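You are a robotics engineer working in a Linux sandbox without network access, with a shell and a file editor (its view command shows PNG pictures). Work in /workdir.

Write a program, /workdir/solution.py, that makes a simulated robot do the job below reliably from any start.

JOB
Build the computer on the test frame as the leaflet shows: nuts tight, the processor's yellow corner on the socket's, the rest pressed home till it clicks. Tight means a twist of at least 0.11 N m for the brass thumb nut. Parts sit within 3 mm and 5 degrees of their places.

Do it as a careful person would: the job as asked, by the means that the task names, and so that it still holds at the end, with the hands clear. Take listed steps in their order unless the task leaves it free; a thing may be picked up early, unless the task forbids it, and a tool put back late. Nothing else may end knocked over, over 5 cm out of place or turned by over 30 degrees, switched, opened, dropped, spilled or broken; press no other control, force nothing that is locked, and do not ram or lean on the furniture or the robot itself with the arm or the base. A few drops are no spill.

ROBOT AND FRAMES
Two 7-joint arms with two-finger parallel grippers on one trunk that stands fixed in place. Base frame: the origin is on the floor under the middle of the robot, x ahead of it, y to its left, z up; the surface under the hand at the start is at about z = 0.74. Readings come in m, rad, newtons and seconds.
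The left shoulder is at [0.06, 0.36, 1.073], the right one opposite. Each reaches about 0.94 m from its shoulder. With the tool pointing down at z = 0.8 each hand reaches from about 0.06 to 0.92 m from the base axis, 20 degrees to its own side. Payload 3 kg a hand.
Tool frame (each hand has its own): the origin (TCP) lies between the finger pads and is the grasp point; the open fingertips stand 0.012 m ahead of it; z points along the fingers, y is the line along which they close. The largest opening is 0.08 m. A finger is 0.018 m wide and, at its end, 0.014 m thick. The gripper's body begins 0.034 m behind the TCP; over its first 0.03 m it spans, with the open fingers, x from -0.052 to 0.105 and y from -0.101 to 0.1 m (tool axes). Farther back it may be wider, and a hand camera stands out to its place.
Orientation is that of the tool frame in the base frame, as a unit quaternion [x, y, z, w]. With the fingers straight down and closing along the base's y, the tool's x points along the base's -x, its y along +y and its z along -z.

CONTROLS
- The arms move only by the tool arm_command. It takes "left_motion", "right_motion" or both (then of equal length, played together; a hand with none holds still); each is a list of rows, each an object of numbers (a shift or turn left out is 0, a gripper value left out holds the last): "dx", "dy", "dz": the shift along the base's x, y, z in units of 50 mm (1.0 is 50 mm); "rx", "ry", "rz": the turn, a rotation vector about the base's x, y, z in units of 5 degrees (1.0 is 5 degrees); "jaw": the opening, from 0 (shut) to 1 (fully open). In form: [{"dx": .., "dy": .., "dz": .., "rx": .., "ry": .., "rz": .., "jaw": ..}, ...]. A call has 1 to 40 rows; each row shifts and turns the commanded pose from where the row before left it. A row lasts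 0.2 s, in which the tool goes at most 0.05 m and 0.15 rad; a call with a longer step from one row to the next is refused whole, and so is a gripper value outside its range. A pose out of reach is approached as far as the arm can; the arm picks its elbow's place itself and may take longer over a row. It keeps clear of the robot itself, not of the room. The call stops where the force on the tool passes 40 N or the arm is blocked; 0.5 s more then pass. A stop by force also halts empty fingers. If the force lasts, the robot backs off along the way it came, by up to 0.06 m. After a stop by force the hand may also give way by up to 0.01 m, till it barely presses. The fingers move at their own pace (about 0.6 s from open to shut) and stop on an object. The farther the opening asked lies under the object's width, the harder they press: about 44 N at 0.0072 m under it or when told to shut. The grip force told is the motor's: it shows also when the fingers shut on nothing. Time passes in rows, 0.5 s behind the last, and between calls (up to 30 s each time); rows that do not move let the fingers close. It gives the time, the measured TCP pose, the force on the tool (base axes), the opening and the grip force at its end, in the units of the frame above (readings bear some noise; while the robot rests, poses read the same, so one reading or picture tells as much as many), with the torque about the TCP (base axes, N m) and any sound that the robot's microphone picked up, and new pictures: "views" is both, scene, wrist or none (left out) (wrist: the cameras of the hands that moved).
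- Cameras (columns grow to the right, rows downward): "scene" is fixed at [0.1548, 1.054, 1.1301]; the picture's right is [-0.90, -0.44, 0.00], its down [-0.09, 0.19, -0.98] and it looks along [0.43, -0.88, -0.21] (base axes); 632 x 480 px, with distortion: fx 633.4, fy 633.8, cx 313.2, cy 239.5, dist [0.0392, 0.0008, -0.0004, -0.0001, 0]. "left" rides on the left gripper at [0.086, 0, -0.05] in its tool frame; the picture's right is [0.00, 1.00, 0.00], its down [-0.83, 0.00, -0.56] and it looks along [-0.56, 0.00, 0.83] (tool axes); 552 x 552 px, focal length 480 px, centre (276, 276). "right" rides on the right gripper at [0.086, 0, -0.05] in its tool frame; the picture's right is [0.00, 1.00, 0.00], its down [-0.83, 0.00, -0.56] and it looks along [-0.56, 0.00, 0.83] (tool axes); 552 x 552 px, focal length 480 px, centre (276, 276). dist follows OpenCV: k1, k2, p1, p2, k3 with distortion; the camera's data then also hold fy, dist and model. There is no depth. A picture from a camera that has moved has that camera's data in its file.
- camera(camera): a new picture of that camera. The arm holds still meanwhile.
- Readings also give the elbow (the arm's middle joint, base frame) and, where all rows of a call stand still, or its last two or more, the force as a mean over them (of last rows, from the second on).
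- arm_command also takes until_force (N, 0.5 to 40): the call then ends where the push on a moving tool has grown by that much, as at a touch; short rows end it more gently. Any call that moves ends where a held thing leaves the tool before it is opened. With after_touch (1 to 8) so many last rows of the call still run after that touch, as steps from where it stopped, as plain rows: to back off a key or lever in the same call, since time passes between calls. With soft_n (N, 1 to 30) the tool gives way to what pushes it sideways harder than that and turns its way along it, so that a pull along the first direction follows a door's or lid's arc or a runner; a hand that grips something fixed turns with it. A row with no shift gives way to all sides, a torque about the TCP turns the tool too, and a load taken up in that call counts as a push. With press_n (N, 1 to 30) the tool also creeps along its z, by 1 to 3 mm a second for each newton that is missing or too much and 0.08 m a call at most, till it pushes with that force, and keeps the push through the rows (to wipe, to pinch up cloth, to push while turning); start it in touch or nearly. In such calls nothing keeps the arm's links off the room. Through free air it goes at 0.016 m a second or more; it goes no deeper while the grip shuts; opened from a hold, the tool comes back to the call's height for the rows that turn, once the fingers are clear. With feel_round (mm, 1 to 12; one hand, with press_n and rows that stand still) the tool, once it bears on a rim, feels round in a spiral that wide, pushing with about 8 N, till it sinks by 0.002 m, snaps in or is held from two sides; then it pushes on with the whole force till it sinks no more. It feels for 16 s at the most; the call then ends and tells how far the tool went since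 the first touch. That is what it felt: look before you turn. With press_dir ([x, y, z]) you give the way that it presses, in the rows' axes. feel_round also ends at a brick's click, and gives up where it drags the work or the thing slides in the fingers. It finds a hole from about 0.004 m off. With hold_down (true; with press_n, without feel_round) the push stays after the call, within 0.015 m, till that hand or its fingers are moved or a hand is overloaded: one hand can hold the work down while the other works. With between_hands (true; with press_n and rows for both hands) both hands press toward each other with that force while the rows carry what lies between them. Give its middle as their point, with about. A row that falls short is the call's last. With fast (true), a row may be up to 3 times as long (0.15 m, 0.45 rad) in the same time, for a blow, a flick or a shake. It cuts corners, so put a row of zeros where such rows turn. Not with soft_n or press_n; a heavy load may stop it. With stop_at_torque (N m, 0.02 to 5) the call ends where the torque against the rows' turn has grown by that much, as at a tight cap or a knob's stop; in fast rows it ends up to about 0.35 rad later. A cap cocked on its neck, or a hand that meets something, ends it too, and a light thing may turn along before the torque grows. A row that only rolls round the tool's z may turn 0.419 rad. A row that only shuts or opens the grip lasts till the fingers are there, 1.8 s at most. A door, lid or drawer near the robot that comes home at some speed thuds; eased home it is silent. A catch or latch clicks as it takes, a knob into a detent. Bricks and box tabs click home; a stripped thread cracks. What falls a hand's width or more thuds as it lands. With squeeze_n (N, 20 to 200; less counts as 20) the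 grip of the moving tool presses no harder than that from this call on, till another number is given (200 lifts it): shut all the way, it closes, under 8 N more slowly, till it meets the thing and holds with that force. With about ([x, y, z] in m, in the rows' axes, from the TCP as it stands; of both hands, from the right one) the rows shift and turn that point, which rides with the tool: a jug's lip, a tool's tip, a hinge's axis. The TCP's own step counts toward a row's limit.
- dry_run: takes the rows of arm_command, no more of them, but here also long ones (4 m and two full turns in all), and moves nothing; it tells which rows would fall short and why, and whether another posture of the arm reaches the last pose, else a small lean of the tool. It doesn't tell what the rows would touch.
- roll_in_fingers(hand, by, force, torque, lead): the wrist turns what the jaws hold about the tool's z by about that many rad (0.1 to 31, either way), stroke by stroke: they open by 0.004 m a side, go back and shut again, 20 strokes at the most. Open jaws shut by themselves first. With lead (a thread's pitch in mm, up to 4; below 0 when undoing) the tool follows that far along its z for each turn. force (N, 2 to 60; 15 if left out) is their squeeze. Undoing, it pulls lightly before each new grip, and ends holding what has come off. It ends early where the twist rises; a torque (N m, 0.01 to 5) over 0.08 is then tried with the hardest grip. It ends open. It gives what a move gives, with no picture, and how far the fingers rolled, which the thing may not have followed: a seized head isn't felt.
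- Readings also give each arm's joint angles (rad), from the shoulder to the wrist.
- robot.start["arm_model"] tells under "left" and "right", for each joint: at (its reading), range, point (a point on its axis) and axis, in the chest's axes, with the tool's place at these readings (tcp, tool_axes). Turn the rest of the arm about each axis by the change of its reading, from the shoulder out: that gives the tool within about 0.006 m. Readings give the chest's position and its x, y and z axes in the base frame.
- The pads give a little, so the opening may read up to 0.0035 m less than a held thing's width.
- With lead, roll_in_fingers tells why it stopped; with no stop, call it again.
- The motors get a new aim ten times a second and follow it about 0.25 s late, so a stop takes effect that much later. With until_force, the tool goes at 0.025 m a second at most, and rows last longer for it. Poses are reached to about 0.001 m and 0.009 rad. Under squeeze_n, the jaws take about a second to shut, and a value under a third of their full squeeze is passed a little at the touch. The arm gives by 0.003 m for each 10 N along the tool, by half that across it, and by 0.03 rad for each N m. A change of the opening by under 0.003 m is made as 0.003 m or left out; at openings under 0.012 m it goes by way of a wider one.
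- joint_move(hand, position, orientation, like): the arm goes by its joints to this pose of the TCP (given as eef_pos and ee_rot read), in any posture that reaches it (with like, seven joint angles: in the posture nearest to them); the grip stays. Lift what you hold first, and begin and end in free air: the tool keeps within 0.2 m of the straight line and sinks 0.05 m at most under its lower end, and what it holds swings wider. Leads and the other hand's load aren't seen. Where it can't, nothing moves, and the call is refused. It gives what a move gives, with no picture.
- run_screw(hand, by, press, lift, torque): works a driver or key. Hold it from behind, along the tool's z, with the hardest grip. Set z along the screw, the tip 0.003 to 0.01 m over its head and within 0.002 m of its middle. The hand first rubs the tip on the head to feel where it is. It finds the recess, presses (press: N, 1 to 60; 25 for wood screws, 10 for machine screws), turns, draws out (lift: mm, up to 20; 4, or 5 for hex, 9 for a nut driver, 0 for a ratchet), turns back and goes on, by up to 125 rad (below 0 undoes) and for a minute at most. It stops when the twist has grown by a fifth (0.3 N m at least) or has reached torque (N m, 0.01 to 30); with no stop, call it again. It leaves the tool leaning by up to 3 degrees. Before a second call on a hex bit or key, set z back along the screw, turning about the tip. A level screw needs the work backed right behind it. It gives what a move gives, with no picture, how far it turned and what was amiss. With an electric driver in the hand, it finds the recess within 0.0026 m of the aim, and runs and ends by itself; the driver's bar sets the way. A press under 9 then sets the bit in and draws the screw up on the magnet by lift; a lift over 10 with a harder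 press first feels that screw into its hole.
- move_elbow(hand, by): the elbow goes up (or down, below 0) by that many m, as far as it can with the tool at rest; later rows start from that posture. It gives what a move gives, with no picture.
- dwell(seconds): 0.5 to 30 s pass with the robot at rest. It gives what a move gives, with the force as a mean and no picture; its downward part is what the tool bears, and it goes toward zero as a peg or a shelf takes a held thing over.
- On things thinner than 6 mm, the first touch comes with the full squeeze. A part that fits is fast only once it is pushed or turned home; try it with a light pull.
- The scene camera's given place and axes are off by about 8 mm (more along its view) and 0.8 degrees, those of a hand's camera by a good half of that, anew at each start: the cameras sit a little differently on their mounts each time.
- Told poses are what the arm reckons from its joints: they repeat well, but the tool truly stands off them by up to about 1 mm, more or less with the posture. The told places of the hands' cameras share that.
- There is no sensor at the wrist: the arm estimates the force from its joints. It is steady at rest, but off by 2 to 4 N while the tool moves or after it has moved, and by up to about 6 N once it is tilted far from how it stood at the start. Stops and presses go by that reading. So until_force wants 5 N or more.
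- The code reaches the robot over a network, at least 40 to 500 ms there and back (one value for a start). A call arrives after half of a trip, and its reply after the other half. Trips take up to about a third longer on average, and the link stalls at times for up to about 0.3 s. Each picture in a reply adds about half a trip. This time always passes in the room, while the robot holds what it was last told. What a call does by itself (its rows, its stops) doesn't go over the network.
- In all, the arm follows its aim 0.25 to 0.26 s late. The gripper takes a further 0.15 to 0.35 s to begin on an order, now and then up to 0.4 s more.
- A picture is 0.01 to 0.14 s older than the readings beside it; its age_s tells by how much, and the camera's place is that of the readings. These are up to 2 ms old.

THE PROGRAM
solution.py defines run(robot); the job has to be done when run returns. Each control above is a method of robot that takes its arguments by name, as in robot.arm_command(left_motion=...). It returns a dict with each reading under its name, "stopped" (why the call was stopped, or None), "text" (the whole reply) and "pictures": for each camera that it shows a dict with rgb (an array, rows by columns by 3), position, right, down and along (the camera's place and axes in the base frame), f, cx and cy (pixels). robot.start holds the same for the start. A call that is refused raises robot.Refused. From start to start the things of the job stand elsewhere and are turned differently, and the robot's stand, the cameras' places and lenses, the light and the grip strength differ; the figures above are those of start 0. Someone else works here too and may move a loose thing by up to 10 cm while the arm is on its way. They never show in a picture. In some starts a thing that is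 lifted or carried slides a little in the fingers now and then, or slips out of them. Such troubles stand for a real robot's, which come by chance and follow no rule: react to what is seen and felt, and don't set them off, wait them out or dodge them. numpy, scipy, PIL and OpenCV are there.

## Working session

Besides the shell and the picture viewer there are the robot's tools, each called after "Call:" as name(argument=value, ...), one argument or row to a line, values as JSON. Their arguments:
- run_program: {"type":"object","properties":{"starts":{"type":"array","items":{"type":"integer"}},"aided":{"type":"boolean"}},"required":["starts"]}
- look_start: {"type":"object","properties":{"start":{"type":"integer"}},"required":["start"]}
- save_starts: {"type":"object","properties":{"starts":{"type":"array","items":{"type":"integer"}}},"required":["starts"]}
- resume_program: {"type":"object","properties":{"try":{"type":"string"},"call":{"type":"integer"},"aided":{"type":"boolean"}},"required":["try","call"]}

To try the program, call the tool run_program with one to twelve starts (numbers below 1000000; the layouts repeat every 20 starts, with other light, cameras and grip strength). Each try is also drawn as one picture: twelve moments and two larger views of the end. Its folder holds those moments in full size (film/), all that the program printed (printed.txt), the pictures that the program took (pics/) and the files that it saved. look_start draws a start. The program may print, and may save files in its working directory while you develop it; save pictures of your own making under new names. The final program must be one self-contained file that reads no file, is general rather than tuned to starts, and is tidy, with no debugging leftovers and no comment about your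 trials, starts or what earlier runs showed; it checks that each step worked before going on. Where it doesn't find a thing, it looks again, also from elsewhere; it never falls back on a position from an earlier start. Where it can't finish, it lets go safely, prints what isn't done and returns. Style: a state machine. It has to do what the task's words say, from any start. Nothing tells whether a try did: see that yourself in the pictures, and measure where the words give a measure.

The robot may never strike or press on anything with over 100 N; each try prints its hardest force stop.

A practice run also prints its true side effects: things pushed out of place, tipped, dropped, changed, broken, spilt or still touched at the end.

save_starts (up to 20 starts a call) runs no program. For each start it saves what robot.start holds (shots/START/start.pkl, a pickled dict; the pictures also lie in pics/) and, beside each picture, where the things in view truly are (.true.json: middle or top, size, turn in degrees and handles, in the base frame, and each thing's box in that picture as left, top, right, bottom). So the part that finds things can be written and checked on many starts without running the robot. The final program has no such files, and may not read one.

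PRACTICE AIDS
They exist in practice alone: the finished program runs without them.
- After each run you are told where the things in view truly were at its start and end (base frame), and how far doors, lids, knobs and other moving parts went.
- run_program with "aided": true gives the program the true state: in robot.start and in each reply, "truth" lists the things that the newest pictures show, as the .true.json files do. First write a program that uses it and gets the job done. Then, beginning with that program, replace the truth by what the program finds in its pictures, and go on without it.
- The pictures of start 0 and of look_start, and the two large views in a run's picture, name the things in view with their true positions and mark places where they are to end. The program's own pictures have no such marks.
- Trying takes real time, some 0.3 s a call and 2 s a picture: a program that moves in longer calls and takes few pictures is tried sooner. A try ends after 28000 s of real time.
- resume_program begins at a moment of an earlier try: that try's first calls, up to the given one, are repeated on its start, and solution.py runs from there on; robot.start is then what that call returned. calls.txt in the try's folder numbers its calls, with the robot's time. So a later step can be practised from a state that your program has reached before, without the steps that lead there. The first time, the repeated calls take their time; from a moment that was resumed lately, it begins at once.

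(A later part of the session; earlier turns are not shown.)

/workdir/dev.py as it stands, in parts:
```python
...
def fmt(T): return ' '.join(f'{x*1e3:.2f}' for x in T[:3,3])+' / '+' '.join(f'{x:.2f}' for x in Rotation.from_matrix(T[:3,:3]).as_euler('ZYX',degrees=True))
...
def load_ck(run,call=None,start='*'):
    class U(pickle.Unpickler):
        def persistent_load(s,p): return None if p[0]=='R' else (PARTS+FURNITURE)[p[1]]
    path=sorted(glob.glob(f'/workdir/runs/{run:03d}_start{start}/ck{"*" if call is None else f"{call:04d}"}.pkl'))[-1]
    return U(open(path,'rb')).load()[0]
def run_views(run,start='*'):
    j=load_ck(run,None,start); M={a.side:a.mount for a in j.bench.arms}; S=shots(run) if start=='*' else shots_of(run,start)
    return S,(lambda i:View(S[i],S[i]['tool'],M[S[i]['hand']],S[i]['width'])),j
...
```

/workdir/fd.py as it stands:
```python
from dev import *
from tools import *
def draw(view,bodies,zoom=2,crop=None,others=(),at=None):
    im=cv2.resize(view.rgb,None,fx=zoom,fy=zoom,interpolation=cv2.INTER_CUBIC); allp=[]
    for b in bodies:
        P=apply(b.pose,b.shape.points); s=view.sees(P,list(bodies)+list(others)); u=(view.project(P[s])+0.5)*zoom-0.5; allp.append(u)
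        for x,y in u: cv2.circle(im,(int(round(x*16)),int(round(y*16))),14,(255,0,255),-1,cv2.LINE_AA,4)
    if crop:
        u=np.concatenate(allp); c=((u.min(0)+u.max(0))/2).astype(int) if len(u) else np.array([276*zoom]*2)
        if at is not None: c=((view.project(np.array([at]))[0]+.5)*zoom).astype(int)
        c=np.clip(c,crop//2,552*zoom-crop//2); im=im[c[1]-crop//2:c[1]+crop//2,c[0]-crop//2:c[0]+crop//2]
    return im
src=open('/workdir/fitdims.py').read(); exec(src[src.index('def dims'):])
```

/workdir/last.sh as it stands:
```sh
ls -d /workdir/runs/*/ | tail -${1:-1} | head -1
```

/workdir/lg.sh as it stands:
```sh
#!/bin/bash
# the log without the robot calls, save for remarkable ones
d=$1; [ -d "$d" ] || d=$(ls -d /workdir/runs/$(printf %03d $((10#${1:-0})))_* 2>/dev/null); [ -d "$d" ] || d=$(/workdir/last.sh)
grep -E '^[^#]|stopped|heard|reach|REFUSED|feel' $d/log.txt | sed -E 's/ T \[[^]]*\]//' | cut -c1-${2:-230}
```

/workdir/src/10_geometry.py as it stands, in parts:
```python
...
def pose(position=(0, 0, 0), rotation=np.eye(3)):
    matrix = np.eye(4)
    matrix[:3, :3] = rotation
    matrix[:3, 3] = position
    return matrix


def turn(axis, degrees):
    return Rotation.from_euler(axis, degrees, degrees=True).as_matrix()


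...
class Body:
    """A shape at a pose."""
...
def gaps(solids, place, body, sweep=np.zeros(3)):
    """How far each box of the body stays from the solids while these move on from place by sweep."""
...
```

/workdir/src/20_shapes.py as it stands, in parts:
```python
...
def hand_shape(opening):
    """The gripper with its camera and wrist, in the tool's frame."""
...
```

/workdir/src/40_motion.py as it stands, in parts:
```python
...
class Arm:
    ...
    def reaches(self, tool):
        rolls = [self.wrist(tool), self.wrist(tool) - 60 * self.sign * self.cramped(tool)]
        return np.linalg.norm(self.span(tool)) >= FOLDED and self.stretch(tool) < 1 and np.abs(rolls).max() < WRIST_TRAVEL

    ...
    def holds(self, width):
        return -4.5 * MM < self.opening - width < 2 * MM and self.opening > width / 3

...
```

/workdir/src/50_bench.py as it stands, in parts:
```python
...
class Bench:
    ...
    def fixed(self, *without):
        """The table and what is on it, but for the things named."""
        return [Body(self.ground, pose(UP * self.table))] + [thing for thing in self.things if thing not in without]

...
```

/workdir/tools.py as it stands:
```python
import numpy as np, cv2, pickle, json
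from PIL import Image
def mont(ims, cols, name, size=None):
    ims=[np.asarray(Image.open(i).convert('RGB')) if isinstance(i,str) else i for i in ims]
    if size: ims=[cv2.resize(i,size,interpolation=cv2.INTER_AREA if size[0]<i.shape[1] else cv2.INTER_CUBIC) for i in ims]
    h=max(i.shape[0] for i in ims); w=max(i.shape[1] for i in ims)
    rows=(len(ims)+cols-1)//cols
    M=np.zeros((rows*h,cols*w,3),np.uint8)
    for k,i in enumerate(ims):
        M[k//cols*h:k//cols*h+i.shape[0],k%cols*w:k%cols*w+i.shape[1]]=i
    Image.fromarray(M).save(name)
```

```bash
cd /workdir && cat > t.py <<'E'
from dev import *
j=load_ck(33,244,33); b=j.bench
for t in b.things: print(t.kind.name,fmt(t.pose),round(float(t.score),2))
part=j.part; arm=b.arms[1]
for h in part.kind.holds[:12]:
    tool=part.pose@h.pose
    g=[(t.kind.name[:8] if hasattr(t,'kind') else 'table',round(gaps(hand_shape(.056).solids,tool,t,UP*.06).min()*1e3,1)) for t in b.fixed(part)]
    print(fmt(tool@pose(rotation=DOWN)),arm.reaches(tool),[x for x in g if x[1]<5])
E
python3 t.py; grep -n "^#27[01] \|^#28[78] \|^#30[3-6] " runs/033_start35/log.txt | cut -c1-330; ./lg.sh runs/033_start35 200 | awk '/pick:fan/{p=1} /insert:fan/{p=0} p' | grep "plan\|=="
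```

```text
computer 394.67 -173.06 766.14 / -91.21 0.00 0.00 0.6
component tray 392.02 -461.55 740.00 / -90.61 -0.79 -0.30 0.66
mainboard tray 393.71 114.08 740.00 / -91.53 0.10 -0.15 0.61
leaflet 675.07 -170.48 872.17 / -93.04 -0.45 60.13 0.54
power module 404.68 -424.71 749.75 / 140.88 89.80 -127.83 0.81
memory module 340.08 -361.48 744.50 / -90.96 0.32 0.13 0.82
memory module 340.51 -401.67 744.50 / -90.75 0.18 0.25 0.8
fan 392.12 -546.26 744.00 / -90.42 0.08 -0.02 0.64
graphics card 498.47 -504.56 743.50 / -90.61 0.11 0.83 0.55
392.12 -546.28 760.00 / -90.42 0.08 -0.02 True [('componen', np.float64(2.5)), ('graphics', np.float64(-3.9))]
392.12 -546.28 760.00 / -90.42 15.08 -0.02 True [('componen', np.float64(0.6)), ('graphics', np.float64(-3.9))]
392.12 -546.28 760.00 / -90.41 -14.92 -0.02 True [('componen', np.float64(0.8)), ('graphics', np.float64(-3.9))]
392.12 -546.28 760.00 / 89.58 -0.08 0.02 True [('componen', np.float64(2.5)), ('graphics', np.float64(-3.9))]
392.12 -546.28 760.00 / 89.59 14.92 0.02 True [('componen', np.float64(0.8)), ('graphics', np.float64(-3.9))]
392.12 -546.28 760.00 / 89.58 -15.08 0.02 True [('componen', np.float64(0.6)), ('graphics', np.float64(-3.9))]
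392.12 -546.28 760.00 / -0.42 0.02 0.08 True [('componen', np.float64(-2.1))]
392.12 -546.28 760.00 / -0.40 15.02 0.08 True [('componen', np.float64(-2.1))]
392.12 -546.28 760.00 / -0.44 -14.98 0.08 True [('componen', np.float64(-2.1))]
392.12 -546.28 760.00 / 179.58 -0.02 -0.08 False [('componen', np.float64(-2.1)), ('graphics', np.float64(-7.9))]
392.12 -546.28 760.00 / 179.56 14.98 -0.08 False [('componen', np.float64(-2.1))]
392.12 -546.28 760.00 / 179.60 -15.02 -0.08 False [('componen', np.float64(-2.1)), ('graphics', np.float64(-23.5))]
426:#270 t=551 r arm_ motion=2 | 436.3 -509.3 798.3 ypr -4.4 -0.2 -0.3 F [0.7, 1.0, 0.0] T [-0.14, 0.06, 0.04] w 62.4/0
428:#271 t=554 r arm_ motion=8 _force=7 | 436.4 -509.5 763.8 ypr -4.4 -0.2 -0.3 F [-0.1, 0.3, 0.6] T [-0.03, -0.06, 0.24] w 62.4/0 stopped in row 8 (right hand): the force on the tool changed by as much as was asked; the commanded pose now lies on the row's line, as far along as the tool got
453:#287 t=586 r arm_ motion=2 | 436.4 -509.2 798.6 ypr -4.0 -0.1 -0.2 F [0.7, 0.0, -1.3] T [0.0, 0.09, 0.15] w 61.9/0
455:#288 t=589 r arm_ motion=8 _force=7 | 436.4 -509.5 763.8 ypr -4.1 -0.1 -0.3 F [1.5, 1.4, 0.9] T [-0.12, 0.1, 0.15] w 61.9/0 stopped in row 8 (right hand): the force on the tool changed by as much as was asked; the commanded pose now lies on the row's line, as far along as the tool got
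480:#303 t=622 r arm_ motion=9 _force=7 | 436.4 -509.4 764.1 ypr -4.2 -0.2 0.0 F [0.7, 0.3, 2.0] T [-0.11, 0.02, 0.17] w 61.9/0
482:#304 t=624 r arm_ motion=1 | 436.1 -509.6 764.8 ypr -4.4 -0.2 0.2 F [0.9, 0.2, 2.6] T [0.03, 0.05, 0.17] w 48.9/33
483:#305 shot 86 right pick:fan
485:#306 t=627 r arm_ motion=6 | 436.1 -510.0 783.2 ypr -4.4 -0.2 0.1 F [0.4, 0.7, -0.6] T [-0.04, 0.02, -0.06] w 48.9/33
== pick:fan try 0 real 541 call 261
    plan 0.85 right hold 0.00 0.00 20.00 / 90.00 0.00 0.00 open 62.0 yaw -4 | none | 0.49 right hold 0.00 0.00 20.00 / 90.00 0.00 0.00 open 62.0 yaw -1
== recover:fan try 1 real 560 call 271
== find:fan try 1 real 562 call 273
== pick:fan try 1 real 566 call 277
    plan 1.12 right hold 0.00 0.00 20.00 / 90.00 0.00 0.00 open 62.0 yaw -4 | none | 0.63 right hold 0.00 0.00 20.00 / 90.00 0.00 0.00 open 62.0 yaw -1
== recover:fan try 2 real 586 call 288
== find:fan try 2 real 588 call 290
== pick:fan try 2 real 592 call 293
    plan 1.22 right hold 0.00 0.00 20.00 / 90.00 0.00 0.00 open 62.0 yaw -4 | none | 0.74 right hold 0.00 0.00 20.00 / 90.00 0.00 0.00 open 62.0 yaw 88
```

```bash
cd /workdir && ./lg.sh runs/033_start36 200 | awk '/find:memory/{p=1} p' | grep -v "settled\|elbow\|move by" | sed -n '1,75p'
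```

```text
== find:memory module try 0 real 827 call 370
== pick:memory module try 0 real 835 call 373
    plan 0.41 right hold 0.00 -47.00 31.00 / 90.00 0.00 0.00 open 17.6 yaw 3 | none | 0.56 right hold 0.00 -47.00 31.00 / 90.00 0.00 0.00 open 17.6 yaw -7
    measure_base base 2v 0.57/0.56 @ 640.27 -20.98 764.80 / -97.86 0.01 0.02 d -0.24 -1.90 0.20 / 0.00 -0.02 -0.38 0.9s
    examine memory module 1v 0.56 @ 580.98 -198.84 742.81 / -87.10 0.41 0.06 d 0.85 -0.04 -1.69 / -0.04 0.02 0.13 0.4s
    examine memory module 2v 0.48/0.42 @ 580.92 -198.59 743.32 / -87.14 0.48 -0.03 d -0.06 0.25 0.51 / 0.06 0.09 -0.04 0.1s
    examine memory module 2v 0.53/0.51 @ 580.87 -198.59 743.35 / -87.18 0.60 -0.06 d -0.05 -0.00 0.03 / 0.12 0.04 -0.04 0.1s
    grip 0.30 0.15 0.30 / -0.06 -0.04 0.14 341
== insert:memory module try 0 real 864 call 389
    held 0.30 0.15 0.30 / -0.06 -0.04 0.14 0.39
    held 0.30 0.15 0.30 / -0.06 -0.04 0.14 0.42
    insert base 3v 0.54/0.39 @ 640.26 -20.60 764.90 / -97.87 0.07 0.03 d -0.01 0.38 0.11 / 0.07 -0.04 -0.01 0.3s
    on seat memory module -0.40 0.14 5.39 / 0.05 0.31 0.36 0.53
    on seat memory module -0.67 -0.79 0.29 / 0.16 0.31 0.36 0.53
== inspect:memory module try 0 real 895 call 398
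    examine memory module 1v 0.55 @ 655.88 -51.51 763.76 / -97.09 0.24 0.38 d 8.67 0.66 -2.44 / -0.07 -0.01 0.62 0.6s
    examine memory module 2v 0.39/0.29 @ 653.09 -52.67 767.17 / -97.20 0.06 0.53 d -2.79 -1.16 3.41 / -0.20 -0.13 -0.11 0.1s
    examine memory module 2v 0.35/0.31 @ 652.54 -52.70 766.89 / -97.34 0.08 0.66 d -0.55 -0.03 -0.28 / 0.00 -0.13 -0.14 0.1s
    inspect base 2v 0.46/0.37 @ 640.38 -20.45 764.45 / -97.76 0.01 0.02 d 0.12 0.15 -0.45 / 0.01 -0.03 0.10 0.2s
!! TROUBLE inspect the memory module sits askew
== recover:memory module try 1 real 904 call 403
== inspect:memory module try 1 real 910 call 406
    examine memory module 1v 0.59 @ 647.16 -53.99 770.55 / -97.07 -0.33 1.35 d -0.76 -0.50 3.62 / 0.13 -0.06 1.24 0.8s
    examine memory module 2v 0.56/0.54 @ 646.80 -53.87 769.73 / -96.86 -0.08 1.30 d -0.36 0.13 -0.82 / 0.25 0.02 0.20 0.0s
    examine memory module 2v 0.58/0.57 @ 646.82 -53.82 769.80 / -96.84 0.15 1.30 d 0.01 0.04 0.07 / 0.23 -0.03 0.03 0.1s
    inspect base 2v 0.55/0.52 @ 640.05 -20.20 764.20 / -97.84 0.20 -0.11 d -0.13 0.54 -0.25 / 0.20 -0.04 -0.05 0.2s
    on seat memory module 1.07 -0.62 4.80 / 0.84 1.04 1.52 0.65
== push:memory module try 1 real 920 call 410
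#420 t=863 r arm_ motion=2 views=none | 647.8 -53.9 812.5 ypr 82.3 0.5 -0.5 F [0.5, -0.2, 9.5] w 0.0/24 heard: snap
== inspect:memory module try 1 real 934 call 421
    examine memory module 1v 0.55 @ 648.65 -50.98 764.35 / -98.30 1.03 1.48 d 1.71 2.54 -3.47 / -0.01 0.05 -1.29 1.1s
    examine memory module 2v 0.52/0.48 @ 649.11 -51.85 766.29 / -98.19 0.96 1.28 d 0.45 -0.86 1.95 / -0.04 0.20 0.11 0.1s
    examine memory module 2v 0.53/0.48 @ 648.95 -51.91 766.85 / -98.14 0.88 0.94 d -0.15 -0.06 0.55 / -0.03 0.35 0.05 0.1s
    inspect base 2v 0.49/0.41 @ 639.94 -20.80 764.65 / -97.87 0.08 -0.13 d -0.11 -0.60 0.44 / 0.10 0.12 -0.02 0.2s
    on seat memory module -0.18 0.85 0.87 / -0.15 -1.10 0.62 0.61
== choose:memory module try 1 real 945 call 426
== find:memory module try 0 real 945 call 426
== pick:memory module try 0 real 952 call 429
    plan 0.36 right hold 0.00 -47.00 31.00 / 90.00 0.00 0.00 open 17.6 yaw 3 | none | 3.06 right hold 0.00 -47.00 31.00 / 90.00 0.00 0.00 open 8.8 yaw -8
    measure_base base 2v 0.55/0.50 @ 640.04 -20.96 764.48 / -97.77 0.05 0.01 d 0.10 -0.16 -0.17 / 0.05 -0.02 0.10 0.8s
    examine memory module 1v 0.60 @ 587.65 -239.63 739.19 / -87.04 0.74 0.32 d 5.37 -1.00 -5.31 / 0.00 -0.06 0.06 0.3s
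    examine memory module 2v 0.45/0.43 @ 585.48 -238.60 742.11 / -87.13 0.76 0.27 d -2.17 1.03 2.92 / 0.01 0.05 -0.08 0.0s
    examine memory module 2v 0.49/0.44 @ 583.50 -238.68 743.11 / -87.22 0.74 0.22 d -1.98 -0.08 1.01 / -0.02 0.05 -0.10 0.1s
    grip -0.05 -0.01 -0.33 / -0.14 -0.54 0.11 337
== insert:memory module try 0 real 987 call 443
    held -0.05 -0.01 -0.33 / -0.14 -0.54 0.11 0.48
    held -0.05 -0.01 -0.33 / -0.14 -0.54 0.11 0.47
    insert base 3v 0.48/0.30 @ 640.03 -20.29 764.64 / -97.75 0.06 -0.01 d -0.01 0.66 0.16 / 0.06 0.01 0.01 0.2s
    on seat memory module -0.51 0.07 4.37 / -0.03 0.10 -0.03 0.49
    on seat memory module -0.30 -0.23 1.67 / 0.08 -0.01 0.09 0.49
== inspect:memory module try 0 real 1032 call 460
    examine memory module 1v 0.55 @ 644.20 -73.89 766.95 / -97.53 -0.06 0.04 d -0.38 0.21 -0.36 / -0.04 0.06 0.14 0.4s
    examine memory module 2v 0.40/0.28 @ 643.49 -74.44 767.97 / -97.71 -0.14 0.31 d -0.70 -0.56 1.02 / -0.11 -0.26 -0.18 0.1s
    examine memory module 2v 0.47/0.43 @ 647.47 -75.17 768.17 / -97.79 -0.23 0.57 d 3.97 -0.72 0.20 / -0.12 -0.24 -0.08 0.1s
    inspect base 2v 0.48/0.44 @ 640.65 -18.46 764.53 / -97.74 0.03 0.04 d 0.62 1.83 -0.11 / 0.03 -0.04 0.01 0.1s
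!! TROUBLE inspect the memory module sits askew
== recover:memory module try 1 real 1039 call 465
    detect computer [] 1.1s
    detect computer [] 0.9s
    detect computer [] 0.5s
    detect computer [] 1.2s
    detect computer [] 0.4s
    detect computer [] 1.3s
    detect computer [] 0.8s
    detect computer [] 0.5s
    detect computer [] 0.4s
    detect computer [] 0.4s
!! TROUBLE recover the test frame is not to be found
== recover:memory module try 2 real 1095 call 495
    detect computer [] 1.2s
    detect computer [] 0.6s
    detect computer [] 1.0s
    detect computer [] 0.4s
    detect computer [] 1.2s
    detect computer [] 0.8s
```

```bash
cd /workdir && grep -n "shot\|examine\|TROUBLE" runs/033_start34/log.txt | grep -B6 -A8 TROUBLE | cut -c1-170; cat > t.py <<'E'
from fd import *
S,V,j=run_views(33,34)
idx=[i for i,s in enumerate(S) if s['tag']=='pick:heat sink']; print(idx)
b=Body(SINK.shape,pose([.31201,-.47977,.74441],turn('z',-89.04)))
mont([draw(V(i),[b],2) for i in idx[2:4]],2,'m.png',(800,800))
E
python3 t.py
```

```text
313:#204 shot 57 right pick:heat sink
316:#206 shot 58 right pick:heat sink
317:    examine heat sink 1v 0.32 @ 312.76 -480.38 745.71 / -89.07 -0.49 0.01 d 1.19 -0.61 1.71 / -0.24 -0.05 0.02 0.5s
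322:#211 shot 59 right pick:heat sink
323:    examine heat sink 2v 0.29/0.09 @ 311.99 -479.79 744.37 / -89.08 -0.42 -0.03 d -0.77 0.59 -1.34 / 0.07 0.04 -0.01 0.0s
324:    examine heat sink 2v 0.27/0.08 @ 312.01 -479.77 744.41 / -89.04 -0.40 -0.04 d 0.02 0.02 0.04 / 0.02 0.01 0.04 0.1s
325:!! TROUBLE pick the heat sink is not where it was
331:#215 shot 60 right find:heat sink
338:#218 shot 61 right pick:heat sink
341:#221 shot 62 right pick:heat sink
344:#223 shot 63 right pick:heat sink
345:    examine heat sink 1v 0.43 @ 342.00 -472.98 743.44 / -89.17 -0.08 -0.09 d 0.15 -0.10 -0.56 / -0.05 0.05 0.20 0.8s
349:#227 shot 64 right pick:heat sink
350:    examine heat sink 2v 0.39/0.37 @ 341.70 -473.05 743.85 / -89.29 -0.13 -0.11 d -0.30 -0.07 0.41 / -0.05 0.02 -0.12 0.1s
351:    examine heat sink 2v 0.31/0.29 @ 342.99 -473.03 744.11 / -89.29 -0.14 -0.30 d 1.29 0.02 0.26 / -0.02 0.19 0.00 0.1s
[56, 57, 58, 59, 61, 62, 63, 64, 65]
```

View /workdir/m.png

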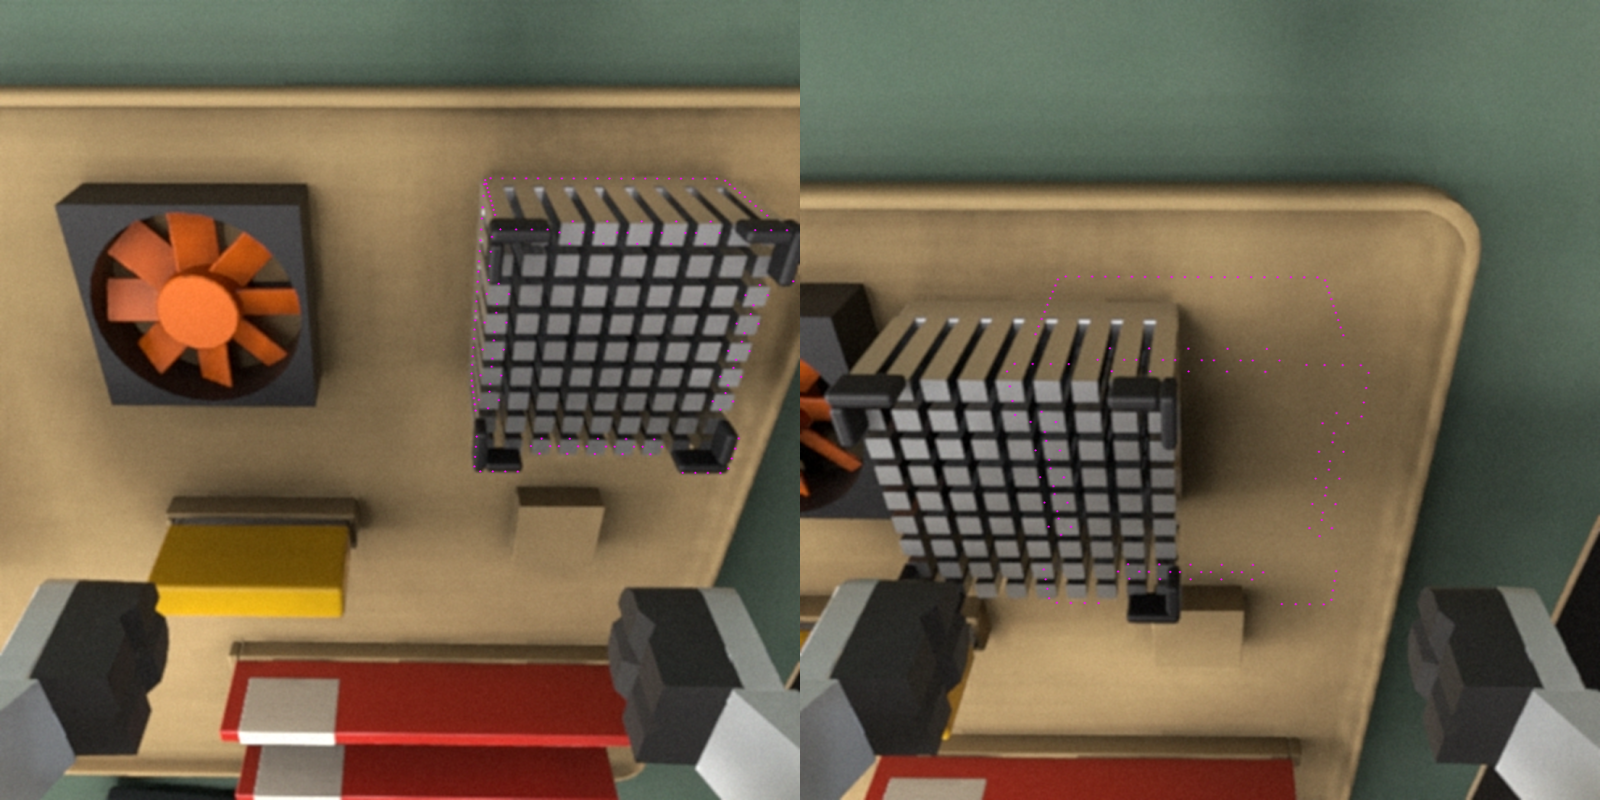

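```bash
cd /workdir && for s in 34 35; do ./lg.sh runs/033_start$s 170 | awk '/find:memory/{p=1} p' | grep -v "settled\|elbow\|move by\|examine\|== find\|== choose\|base "; echo; done; ./lg.sh runs/033_start36 170 | awk '/find:graph/{p=1} p' | grep -v "settled\|elbow\|move by\|== find\|== choose"
```

```text
== pick:memory module try 0 real 704 call 377
    plan 0.95 left hold 0.00 -47.00 31.00 / 90.00 0.00 0.00 open 17.6 yaw 1 | none | 0.56 left hold 0.00 -47.00 31.00 / 90.00 0.00 0.00 open 17.6 yaw -9
    grip 0.18 0.04 -0.21 / -0.07 -0.29 0.04 315
== insert:memory module try 0 real 738 call 394
    held 0.18 0.04 -0.21 / -0.07 -0.29 0.04 0.48
    held 0.18 0.04 -0.21 / -0.07 -0.29 0.04 0.41
    on seat memory module 0.12 -0.05 5.03 / -0.30 -0.05 0.30 0.52
    on seat memory module 0.79 -0.37 0.42 / -0.18 -0.04 0.41 0.52
== inspect:memory module try 0 real 782 call 411
    on seat memory module -0.11 -0.86 2.19 / 0.03 0.14 2.60 0.49
== push:memory module try 0 real 790 call 416
#425 t=800 l arm_ motion=2 views=none | 399.4 -153.9 812.0 ypr -8.6 0.2 -0.2 F [1.2, 1.8, 8.2] w 0.0/25 heard: snap
== inspect:memory module try 0 real 805 call 426
    on seat memory module 0.10 0.39 -0.28 / -0.05 0.90 0.06 0.54
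== pick:memory module try 0 real 822 call 434
    plan 0.32 right hold 0.00 27.00 31.00 / -90.00 0.00 0.00 open 17.6 yaw -179 | none | 3.17 right hold 0.00 27.00 31.00 / -90.00 0.00 0.00 open 8.8 yaw 171
    grip -0.19 0.05 -0.55 / 0.03 -0.15 0.15 379
== insert:memory module try 0 real 856 call 449
    held -0.19 0.05 -0.55 / 0.03 -0.15 0.15 0.5
    held -0.19 0.05 -0.55 / 0.03 -0.15 0.15 0.55
    on seat memory module 0.18 0.11 5.65 / 0.22 -0.08 -0.03 0.54
#461 t=870 r arm_ motion=12 ress_n=16 ss_dir=[0, 0, -1] | 422.3 -178.5 797.2 ypr 171.7 0.5 0.2 F [-5.0, -2.5, 14.8] w 5.3/36 heard: snap
    on seat memory module 0.01 0.37 0.38 / 0.22 -0.16 0.32 0.54
== inspect:memory module try 0 real 896 call 463
    on seat memory module 0.51 0.90 1.14 / 0.36 -0.56 -0.06 0.54
== pick:graphics card try 0 real 915 call 472
    plan 0.16 right hold 0.00 0.10 60.00 / 180.00 0.00 0.00 open 27.9 yaw 91 | none | 0.20 right hold 0.00 0.10 60.00 / 180.00 0.00 0.00 open 27.9 yaw 81
    grip 0.60 0.06 0.07 / 0.11 0.33 -0.20 393
== insert:graphics card try 0 real 945 call 487
    held 0.60 0.06 0.07 / 0.11 0.33 -0.20 0.32
    held 0.60 0.06 0.07 / 0.11 0.33 -0.20 0.31
    on seat graphics card -0.98 -0.57 5.56 / -0.11 0.61 -0.29 0.35
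#502 t=954 r arm_ motion=12 ress_n=16 ss_dir=[0, 0, -1] | 320.1 -106.9 827.0 ypr 81.1 -0.5 0.0 F [-7.7, -5.5, 15.3] w 16.7/35 heard: snap
    on seat graphics card 0.20 -0.80 0.96 / -0.11 0.15 0.07 0.35
== inspect:graphics card try 0 real 998 call 504
    on seat graphics card -0.04 -0.87 0.53 / 0.09 0.03 -0.45 0.3
== finish: try 0 real 1008 call 509
END real 1012

== pick:memory module try 0 real 850 call 402
    plan 0.62 right hold 0.00 -47.00 31.00 / 90.00 0.00 0.00 open 17.6 yaw -4 | none | 0.54 right hold 0.00 -47.00 31.00 / 90.00 0.00 0.00 open 17.6 yaw -2
    grip 0.04 0.10 -0.34 / -0.31 -0.52 0.28 314
== insert:memory module try 0 real 881 call 418
    held 0.04 0.10 -0.34 / -0.31 -0.52 0.28 0.61
    held 0.04 0.10 -0.34 / -0.31 -0.52 0.28 0.55
    on seat memory module -0.63 -0.10 5.65 / 0.15 -0.16 -0.05 0.53
    on seat memory module -0.84 0.14 0.86 / 0.26 -0.16 -0.16 0.53
== inspect:memory module try 0 real 928 call 436
    on seat memory module -0.22 2.03 1.61 / 0.25 0.01 2.17 0.45
== push:memory module try 0 real 937 call 441
#449 t=924 r arm_ motion=2 views=none | 469.8 -143.0 812.6 ypr 88.4 0.2 -0.3 F [1.1, -0.4, 7.5] w 0.0/24 heard: snap
== inspect:memory module try 0 real 950 call 450
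    on seat memory module -0.19 0.09 0.62 / 0.26 1.00 0.23 0.65
== pick:memory module try 0 real 973 call 459
    plan 0.31 right hold 0.00 27.00 31.00 / -90.00 0.00 0.00 open 17.6 yaw 176 | none | 3.17 right hold 0.00 27.00 31.00 / -90.00 0.00 0.00 open 8.8 yaw 179
    grip 0.08 0.22 0.46 / 0.25 0.22 -0.04 296
== insert:memory module try 0 real 1016 call 478
    held 0.08 0.22 0.46 / 0.25 0.22 -0.04 0.62
    held 0.08 0.22 0.46 / 0.25 0.22 -0.04 0.6
    on seat memory module 0.06 -0.10 5.64 / 0.38 -0.22 -0.46 0.54
    on seat memory module -0.08 0.81 0.36 / 0.27 -0.10 0.11 0.54
== inspect:memory module try 0 real 1057 call 495
    on seat memory module 0.34 0.47 1.53 / 0.19 -0.67 -1.40 0.65
== push:memory module try 0 real 1065 call 500
#507 t=1035 r arm_ motion=2 views=none | 468.3 -165.8 812.3 ypr 88.4 -0.1 0.4 F [-2.5, 0.2, 8.3] w 0.0/26 heard: snap
== inspect:memory module try 0 real 1077 call 508
!! TROUBLE inspect the memory module sits too high
== recover:memory module try 1 real 1084 call 513
    detect computer [('456.53 -112.05 765.60 / -91.34 -0.01 -0.15', 0.57)] 1.0s
== inspect:memory module try 1 real 1093 call 517
    on seat memory module 0.08 0.09 0.92 / 0.22 0.33 -0.88 0.65
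== pick:graphics card try 0 real 1107 call 524
    plan 0.16 right hold 0.00 0.10 60.00 / 180.00 0.00 0.00 open 27.9 yaw 86 | none | 0.19 right hold 0.00 0.10 60.00 / 180.00 0.00 0.00 open 27.9 yaw 89
    grip 0.01 0.26 -0.04 / 0.38 0.34 -0.10 390
== insert:graphics card try 0 real 1131 call 539
    held 0.01 0.26 -0.04 / 0.38 0.34 -0.10 0.45
    held 0.01 0.26 -0.04 / 0.38 0.34 -0.10 0.44
    on seat graphics card 0.03 -0.24 0.79 / -0.38 -0.18 0.05 0.3
#554 t=1128 r arm_ motion=12 ress_n=16 ss_dir=[0, 0, -1] | 384.3 -107.7 825.8 ypr 88.1 -0.2 0.4 F [-3.4, -1.6, 14.6] w 16.8/34 heard: snap
    on seat graphics card -0.25 -0.23 -0.21 / -0.38 -0.10 -0.03 0.3
== inspect:graphics card try 0 real 1188 call 556
    on seat graphics card 0.55 -0.53 0.64 / -0.66 -0.24 -0.40 0.38
== finish: try 0 real 1197 call 561
END real 1200

    detect computer [('639.67 -19.25 765.60 / -97.67 -0.05 0.01', 0.32), ('639.56 -19.23 765.60 / 82.26 0.10 -0.14', 0.22)] 1.2s
== pick:graphics card try 0 real 1433 call 646
    plan 0.20 right hold 0.00 0.10 60.00 / 180.00 0.00 0.00 open 27.9 yaw 93 | none | 0.21 right hold 0.00 0.10 60.00 / 180.00 0.00 0.00 open 27.9 yaw 82
    measure_base base 2v 0.55/0.51 @ 640.02 -19.37 764.53 / -97.74 0.02 0.00 d 0.35 -0.13 -1.07 / 0.07 -0.01 -0.07 0.7s
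    examine graphics card 1v 0.37 @ 745.83 -332.39 744.96 / -87.57 -0.07 0.91 d -0.72 -1.13 1.46 / 0.12 -0.21 -0.30 0.5s
    examine graphics card 2v 0.36/0.31 @ 747.13 -328.94 741.02 / -87.28 0.15 1.14 d 1.30 3.45 -3.94 / 0.23 -0.22 0.30 0.1s
    examine graphics card 2v 0.43/0.39 @ 746.91 -331.06 741.94 / -87.33 0.32 0.96 d -0.23 -2.12 0.92 / 0.16 0.20 -0.06 0.1s
    grip 0.44 -0.14 -0.14 / -0.00 0.06 0.17 377
== insert:graphics card try 0 real 1457 call 663
    held 0.44 -0.14 -0.14 / -0.00 0.06 0.17 0.46
    held 0.44 -0.14 -0.14 / -0.00 0.06 0.17 0.44
    insert base 3v 0.58/0.58 @ 639.80 -19.30 764.42 / -97.77 0.05 0.01 d -0.21 0.08 -0.11 / 0.05 -0.01 -0.03 0.2s
    on seat graphics card -0.78 -0.27 0.12 / 0.05 0.19 0.06 0.43
#670 t=1410 r arm_ motion=12 ress_n=16 ss_dir=[0, 0, -1] | 568.3 -5.8 824.0 ypr 82.5 -0.4 -0.1 F [-5.8, -3.9, 14.1] w 16.8/30 heard: snap
    on seat graphics card -0.93 -0.38 -0.88 / 0.05 0.35 0.05 0.43
== inspect:graphics card try 0 real 1484 call 672
    examine graphics card 1v 0.35 @ 568.70 -3.79 764.35 / -97.91 0.26 -0.17 d 0.32 2.10 0.22 / -0.05 0.23 -0.19 0.7s
    examine graphics card 2v 0.36/0.35 @ 568.88 -3.60 763.45 / -97.74 0.20 -0.29 d 0.17 0.19 -0.90 / -0.05 0.13 0.17 0.1s
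    examine graphics card 2v 0.38/0.35 @ 568.79 -3.92 763.56 / -97.72 0.26 -0.32 d -0.09 -0.32 0.11 / 0.07 0.03 0.02 0.2s
    inspect base 2v 0.56/0.52 @ 640.18 -19.10 764.69 / -97.89 -0.00 0.03 d 0.38 0.20 0.28 / -0.01 -0.03 -0.12 0.1s
!! TROUBLE inspect the graphics card sits askew
== recover:graphics card try 1 real 1491 call 677
== inspect:graphics card try 1 real 1496 call 680
    examine graphics card 1v 0.38 @ 567.67 -7.26 768.57 / -97.96 -0.12 -0.06 d -1.41 -1.21 3.43 / -0.07 0.19 -0.04 0.7s
    examine graphics card 2v 0.27/0.19 @ 569.26 -3.27 762.87 / -97.89 -0.14 0.05 d 1.59 3.99 -5.70 / -0.04 -0.11 0.07 0.1s
    examine graphics card 2v 0.32/0.30 @ 568.48 -8.10 763.98 / -97.80 -0.01 -0.04 d -0.78 -4.83 1.11 / 0.13 0.07 0.09 0.2s
    inspect base 2v 0.62/0.56 @ 640.14 -19.14 764.73 / -97.81 -0.02 0.14 d -0.08 -0.47 0.04 / 0.00 -0.02 0.11 0.1s
    on seat graphics card 1.50 -0.30 -1.35 / 0.01 -0.01 -0.04 0.32
== finish: try 0 real 1504 call 684
END real 1508
```

```bash
cd /workdir && cat > t.py <<'E'
from fd import *
S,V,j=run_views(33,36)
idx=[i for i,s in enumerate(S) if s['tag'] in('pick:graphics card','inspect:graphics card')]; print(idx,[S[i]['tag'][:4] for i in idx])
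b=Body(CARD.shape,pose([.74691,-.33106,.74194],Rotation.from_euler('ZYX',[-87.33,.32,.96],degrees=True).as_matrix()))
c=Body(CARD.shape,pose([.56879,-.00392,.76356],Rotation.from_euler('ZYX',[-97.72,.26,-.32],degrees=True).as_matrix()))
mont([draw(V(i),[b],2,800) for i in idx[2:4]]+[draw(V(i),[c],2,800) for i in idx[5:7]],2,'m.png')
E
python3 t.py
```

```text
[173, 174, 175, 176, 177, 180, 181, 183, 184] ['pick', 'pick', 'pick', 'pick', 'pick', 'insp', 'insp', 'insp', 'insp']
```

View /workdir/m.png

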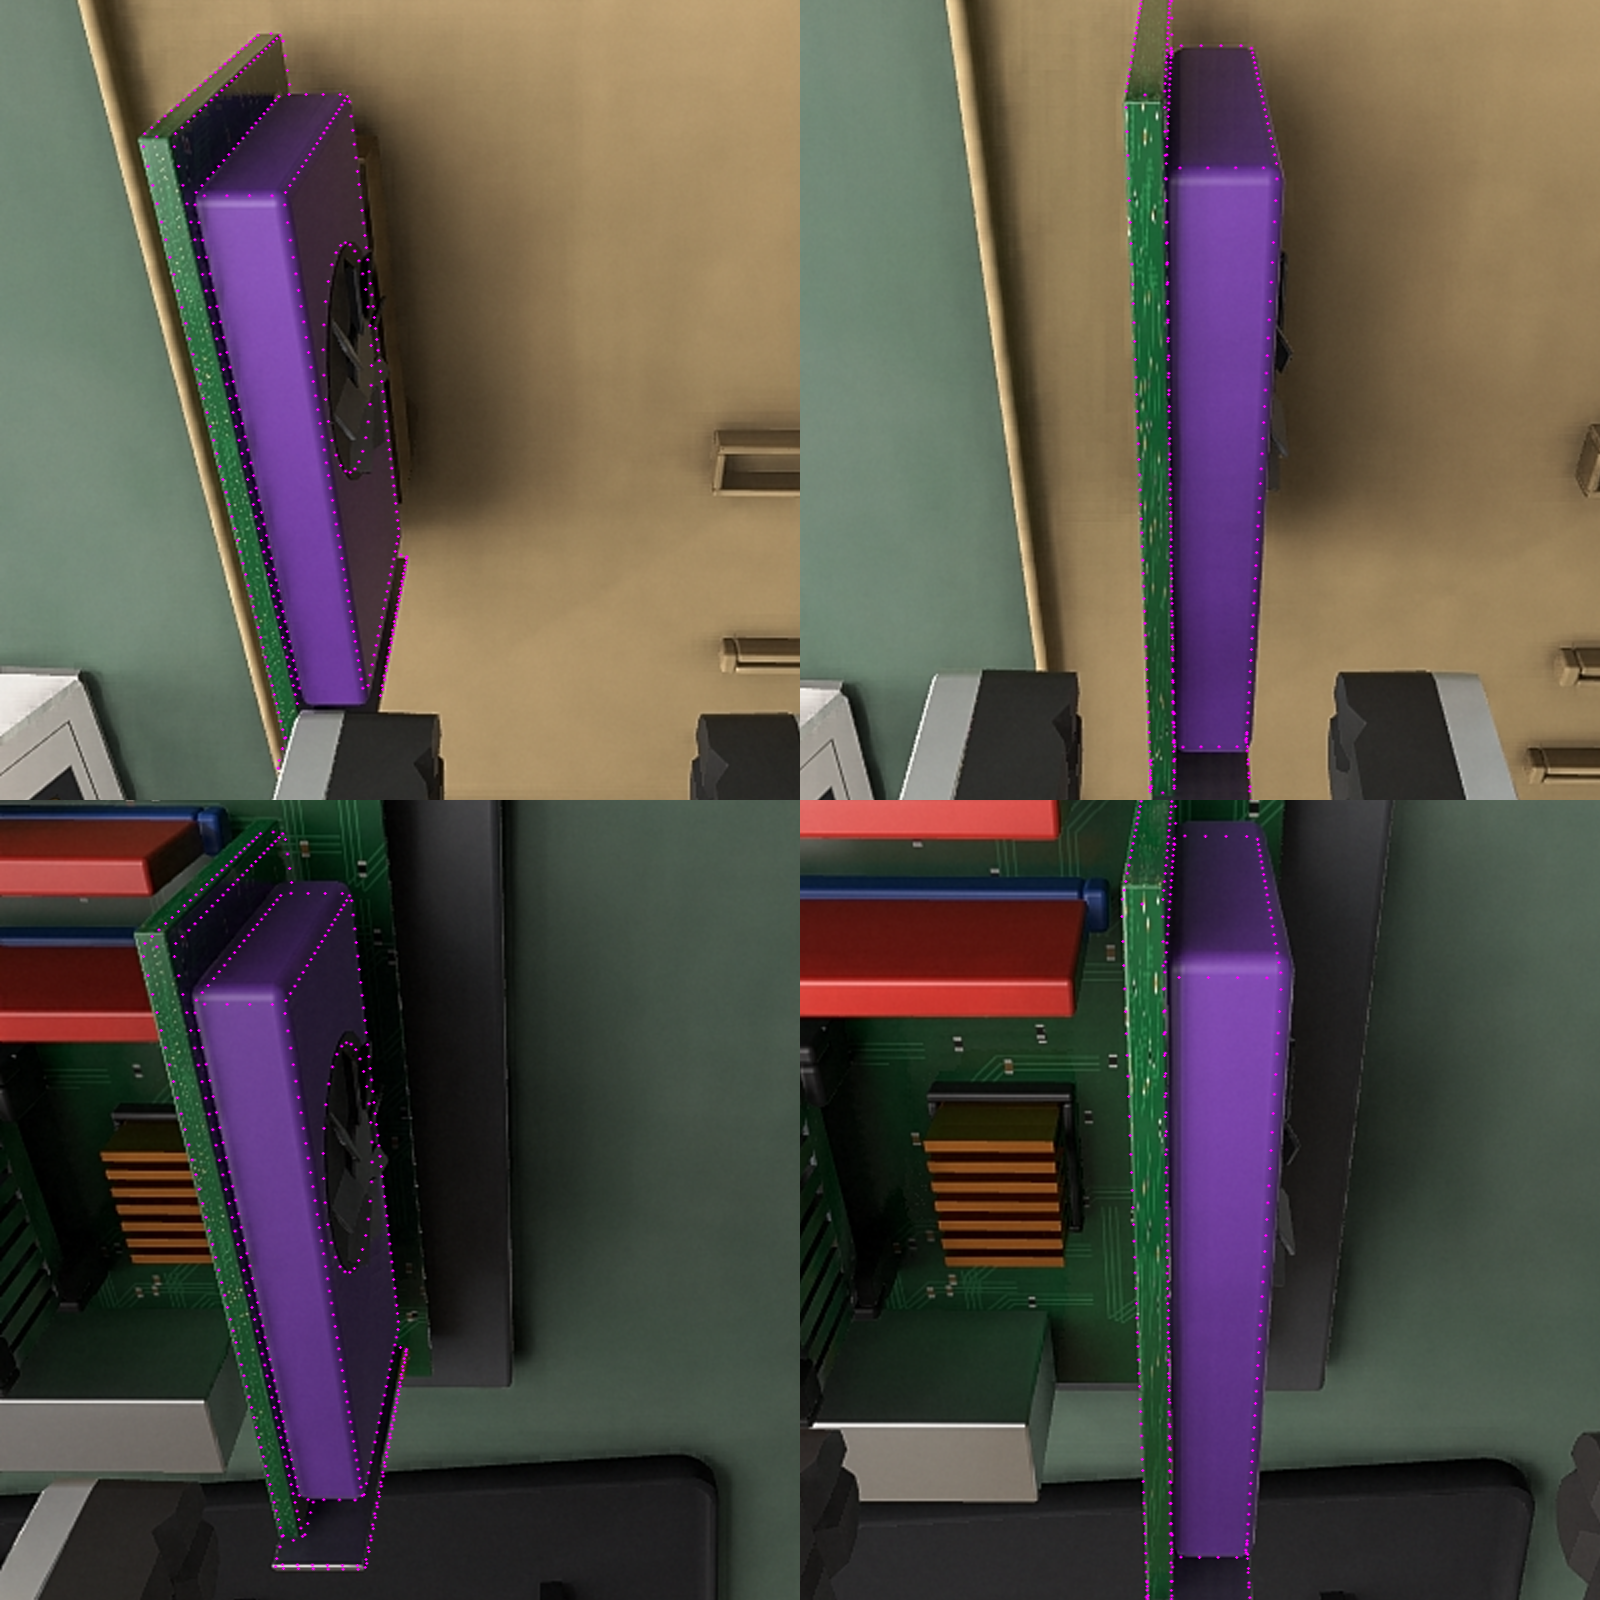

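```bash
cd /workdir && cat fitdims.py
```

```text
from tools import *
for f in ['10_geometry','30_vision']: exec(open(f'/workdir/src/{f}.py').read())
def draw(view,bodies,zoom=2,crop=None,slack=None,others=()):
    im=cv2.resize(view.rgb,None,fx=zoom,fy=zoom,interpolation=cv2.INTER_CUBIC)
    eye=view.eye if slack is None else view.eye@nudged(np.eye(4),slack)
    allp=[]
    for b in bodies:
        P=apply(b.pose,b.shape.points); s=view.sees(P,list(bodies)+list(others)); u=(view.pixels(apply(inverse(eye),P[s]))+0.5)*zoom-0.5; allp.append(u)
        for x,y in u: cv2.circle(im,(int(round(x*16)),int(round(y*16))),14,(255,0,255),-1,cv2.LINE_AA,4)
    if crop:
        u=np.concatenate(allp); c=((u.min(0)+u.max(0))/2).astype(int) if len(u) else np.array([276*zoom]*2); c=np.clip(c,crop//2,552*zoom-crop//2); im=im[c[1]-crop//2:c[1]+crop//2,c[0]-crop//2:c[0]+crop//2]
    return im
def dims(fn,par,groups,fixed=(),its=4,sig=1.0,reach=(3,2,1.5,1.5),free=FREE):
    """groups: list of (body, views, others); per-view pose freedom is small"""
    keys=[k for k in par if k not in fixed]; par=dict(par); p0=dict(par)
    for it in range(its):
        solids,lines=fn(**par); sh=Shape(solids,lines)
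        def pts(pp):
            L=np.array(fn(**pp)[1],float); out=[]
            for k in range(len(L)):
                n=(sh.line==k).sum(); out+=[L[k,0]+(L[k,1]-L[k,0])*(i+0.5)/n for i in range(n)]
            return np.array(out)
        D=np.stack([(pts({**par,k:par[k]+0.01})-pts(par))/0.01*MM for k in keys],-1)
        K=len(keys); A=np.eye(K)/sig**2; g=-np.array([par[k]-p0[k] for k in keys])/sig**2
        stat=np.zeros((len(lines),3))
        for body,views,others in groups:
            body.shape=sh; sl=adjust([body],views,[free],others,reaches=(reach[min(it,3)],)*2)
            n=K+6+6*len(views); M=np.zeros((n,n)); r=np.zeros(n)
            M[K:K+6,K:K+6]=np.diag(free**-2); M[K+6:,K+6:]=np.diag(np.tile(POSTURE_SPREAD,len(views))**-2); r[K+6:]=-M[K+6:,K+6:]@sl.ravel()
            for v,view in enumerate(views):
                s=view.sees(apply(body.pose,sh.points),[body]+list(others))
                if s.sum()<4: continue
                eye=view.eye@nudged(np.eye(4),sl[v]); R=reach[min(it,3)]
                world,local,pull,shift,w=find_edges(view,eye,body,s,R); w=w/(1+(shift/(0.45*R))**2)**2
                o=pull@eye[:3,:3].T
                J=np.c_[np.einsum('ni,nik->nk',o@body.pose[:3,:3],D[s]),o,np.cross(world-body.pose[:3,3],o),-pull,-np.cross(local,pull)]
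                c=np.r_[0:K+6,K+6+6*v:K+12+6*v]; M[np.ix_(c,c)]+=J.T@(J*w[:,None]); r[c]+=J.T@(w*shift)
                np.add.at(stat,sh.line[s],np.c_[w*0+1,w,w*shift])
            X=np.linalg.solve(M[K:,K:],np.c_[M[K:,:K],r[K:]]); A+=M[:K,:K]-M[:K,K:]@X[:,:K]; g+=r[:K]-M[:K,K:]@X[:,K]
        d=np.linalg.solve(A,g)
        for k,x in zip(keys,d): par[k]+=x
    sd=np.sqrt(np.diag(np.linalg.inv(A)))
    print(' '.join(f'{k}={par[k]:.2f}'+(f'(±{s:.2f})' if s>0.12 else '') for k,s in zip(keys,sd)),'| support',[round(float(b.support),2) for b,_,_ in groups][:8])
    return par,stat
```

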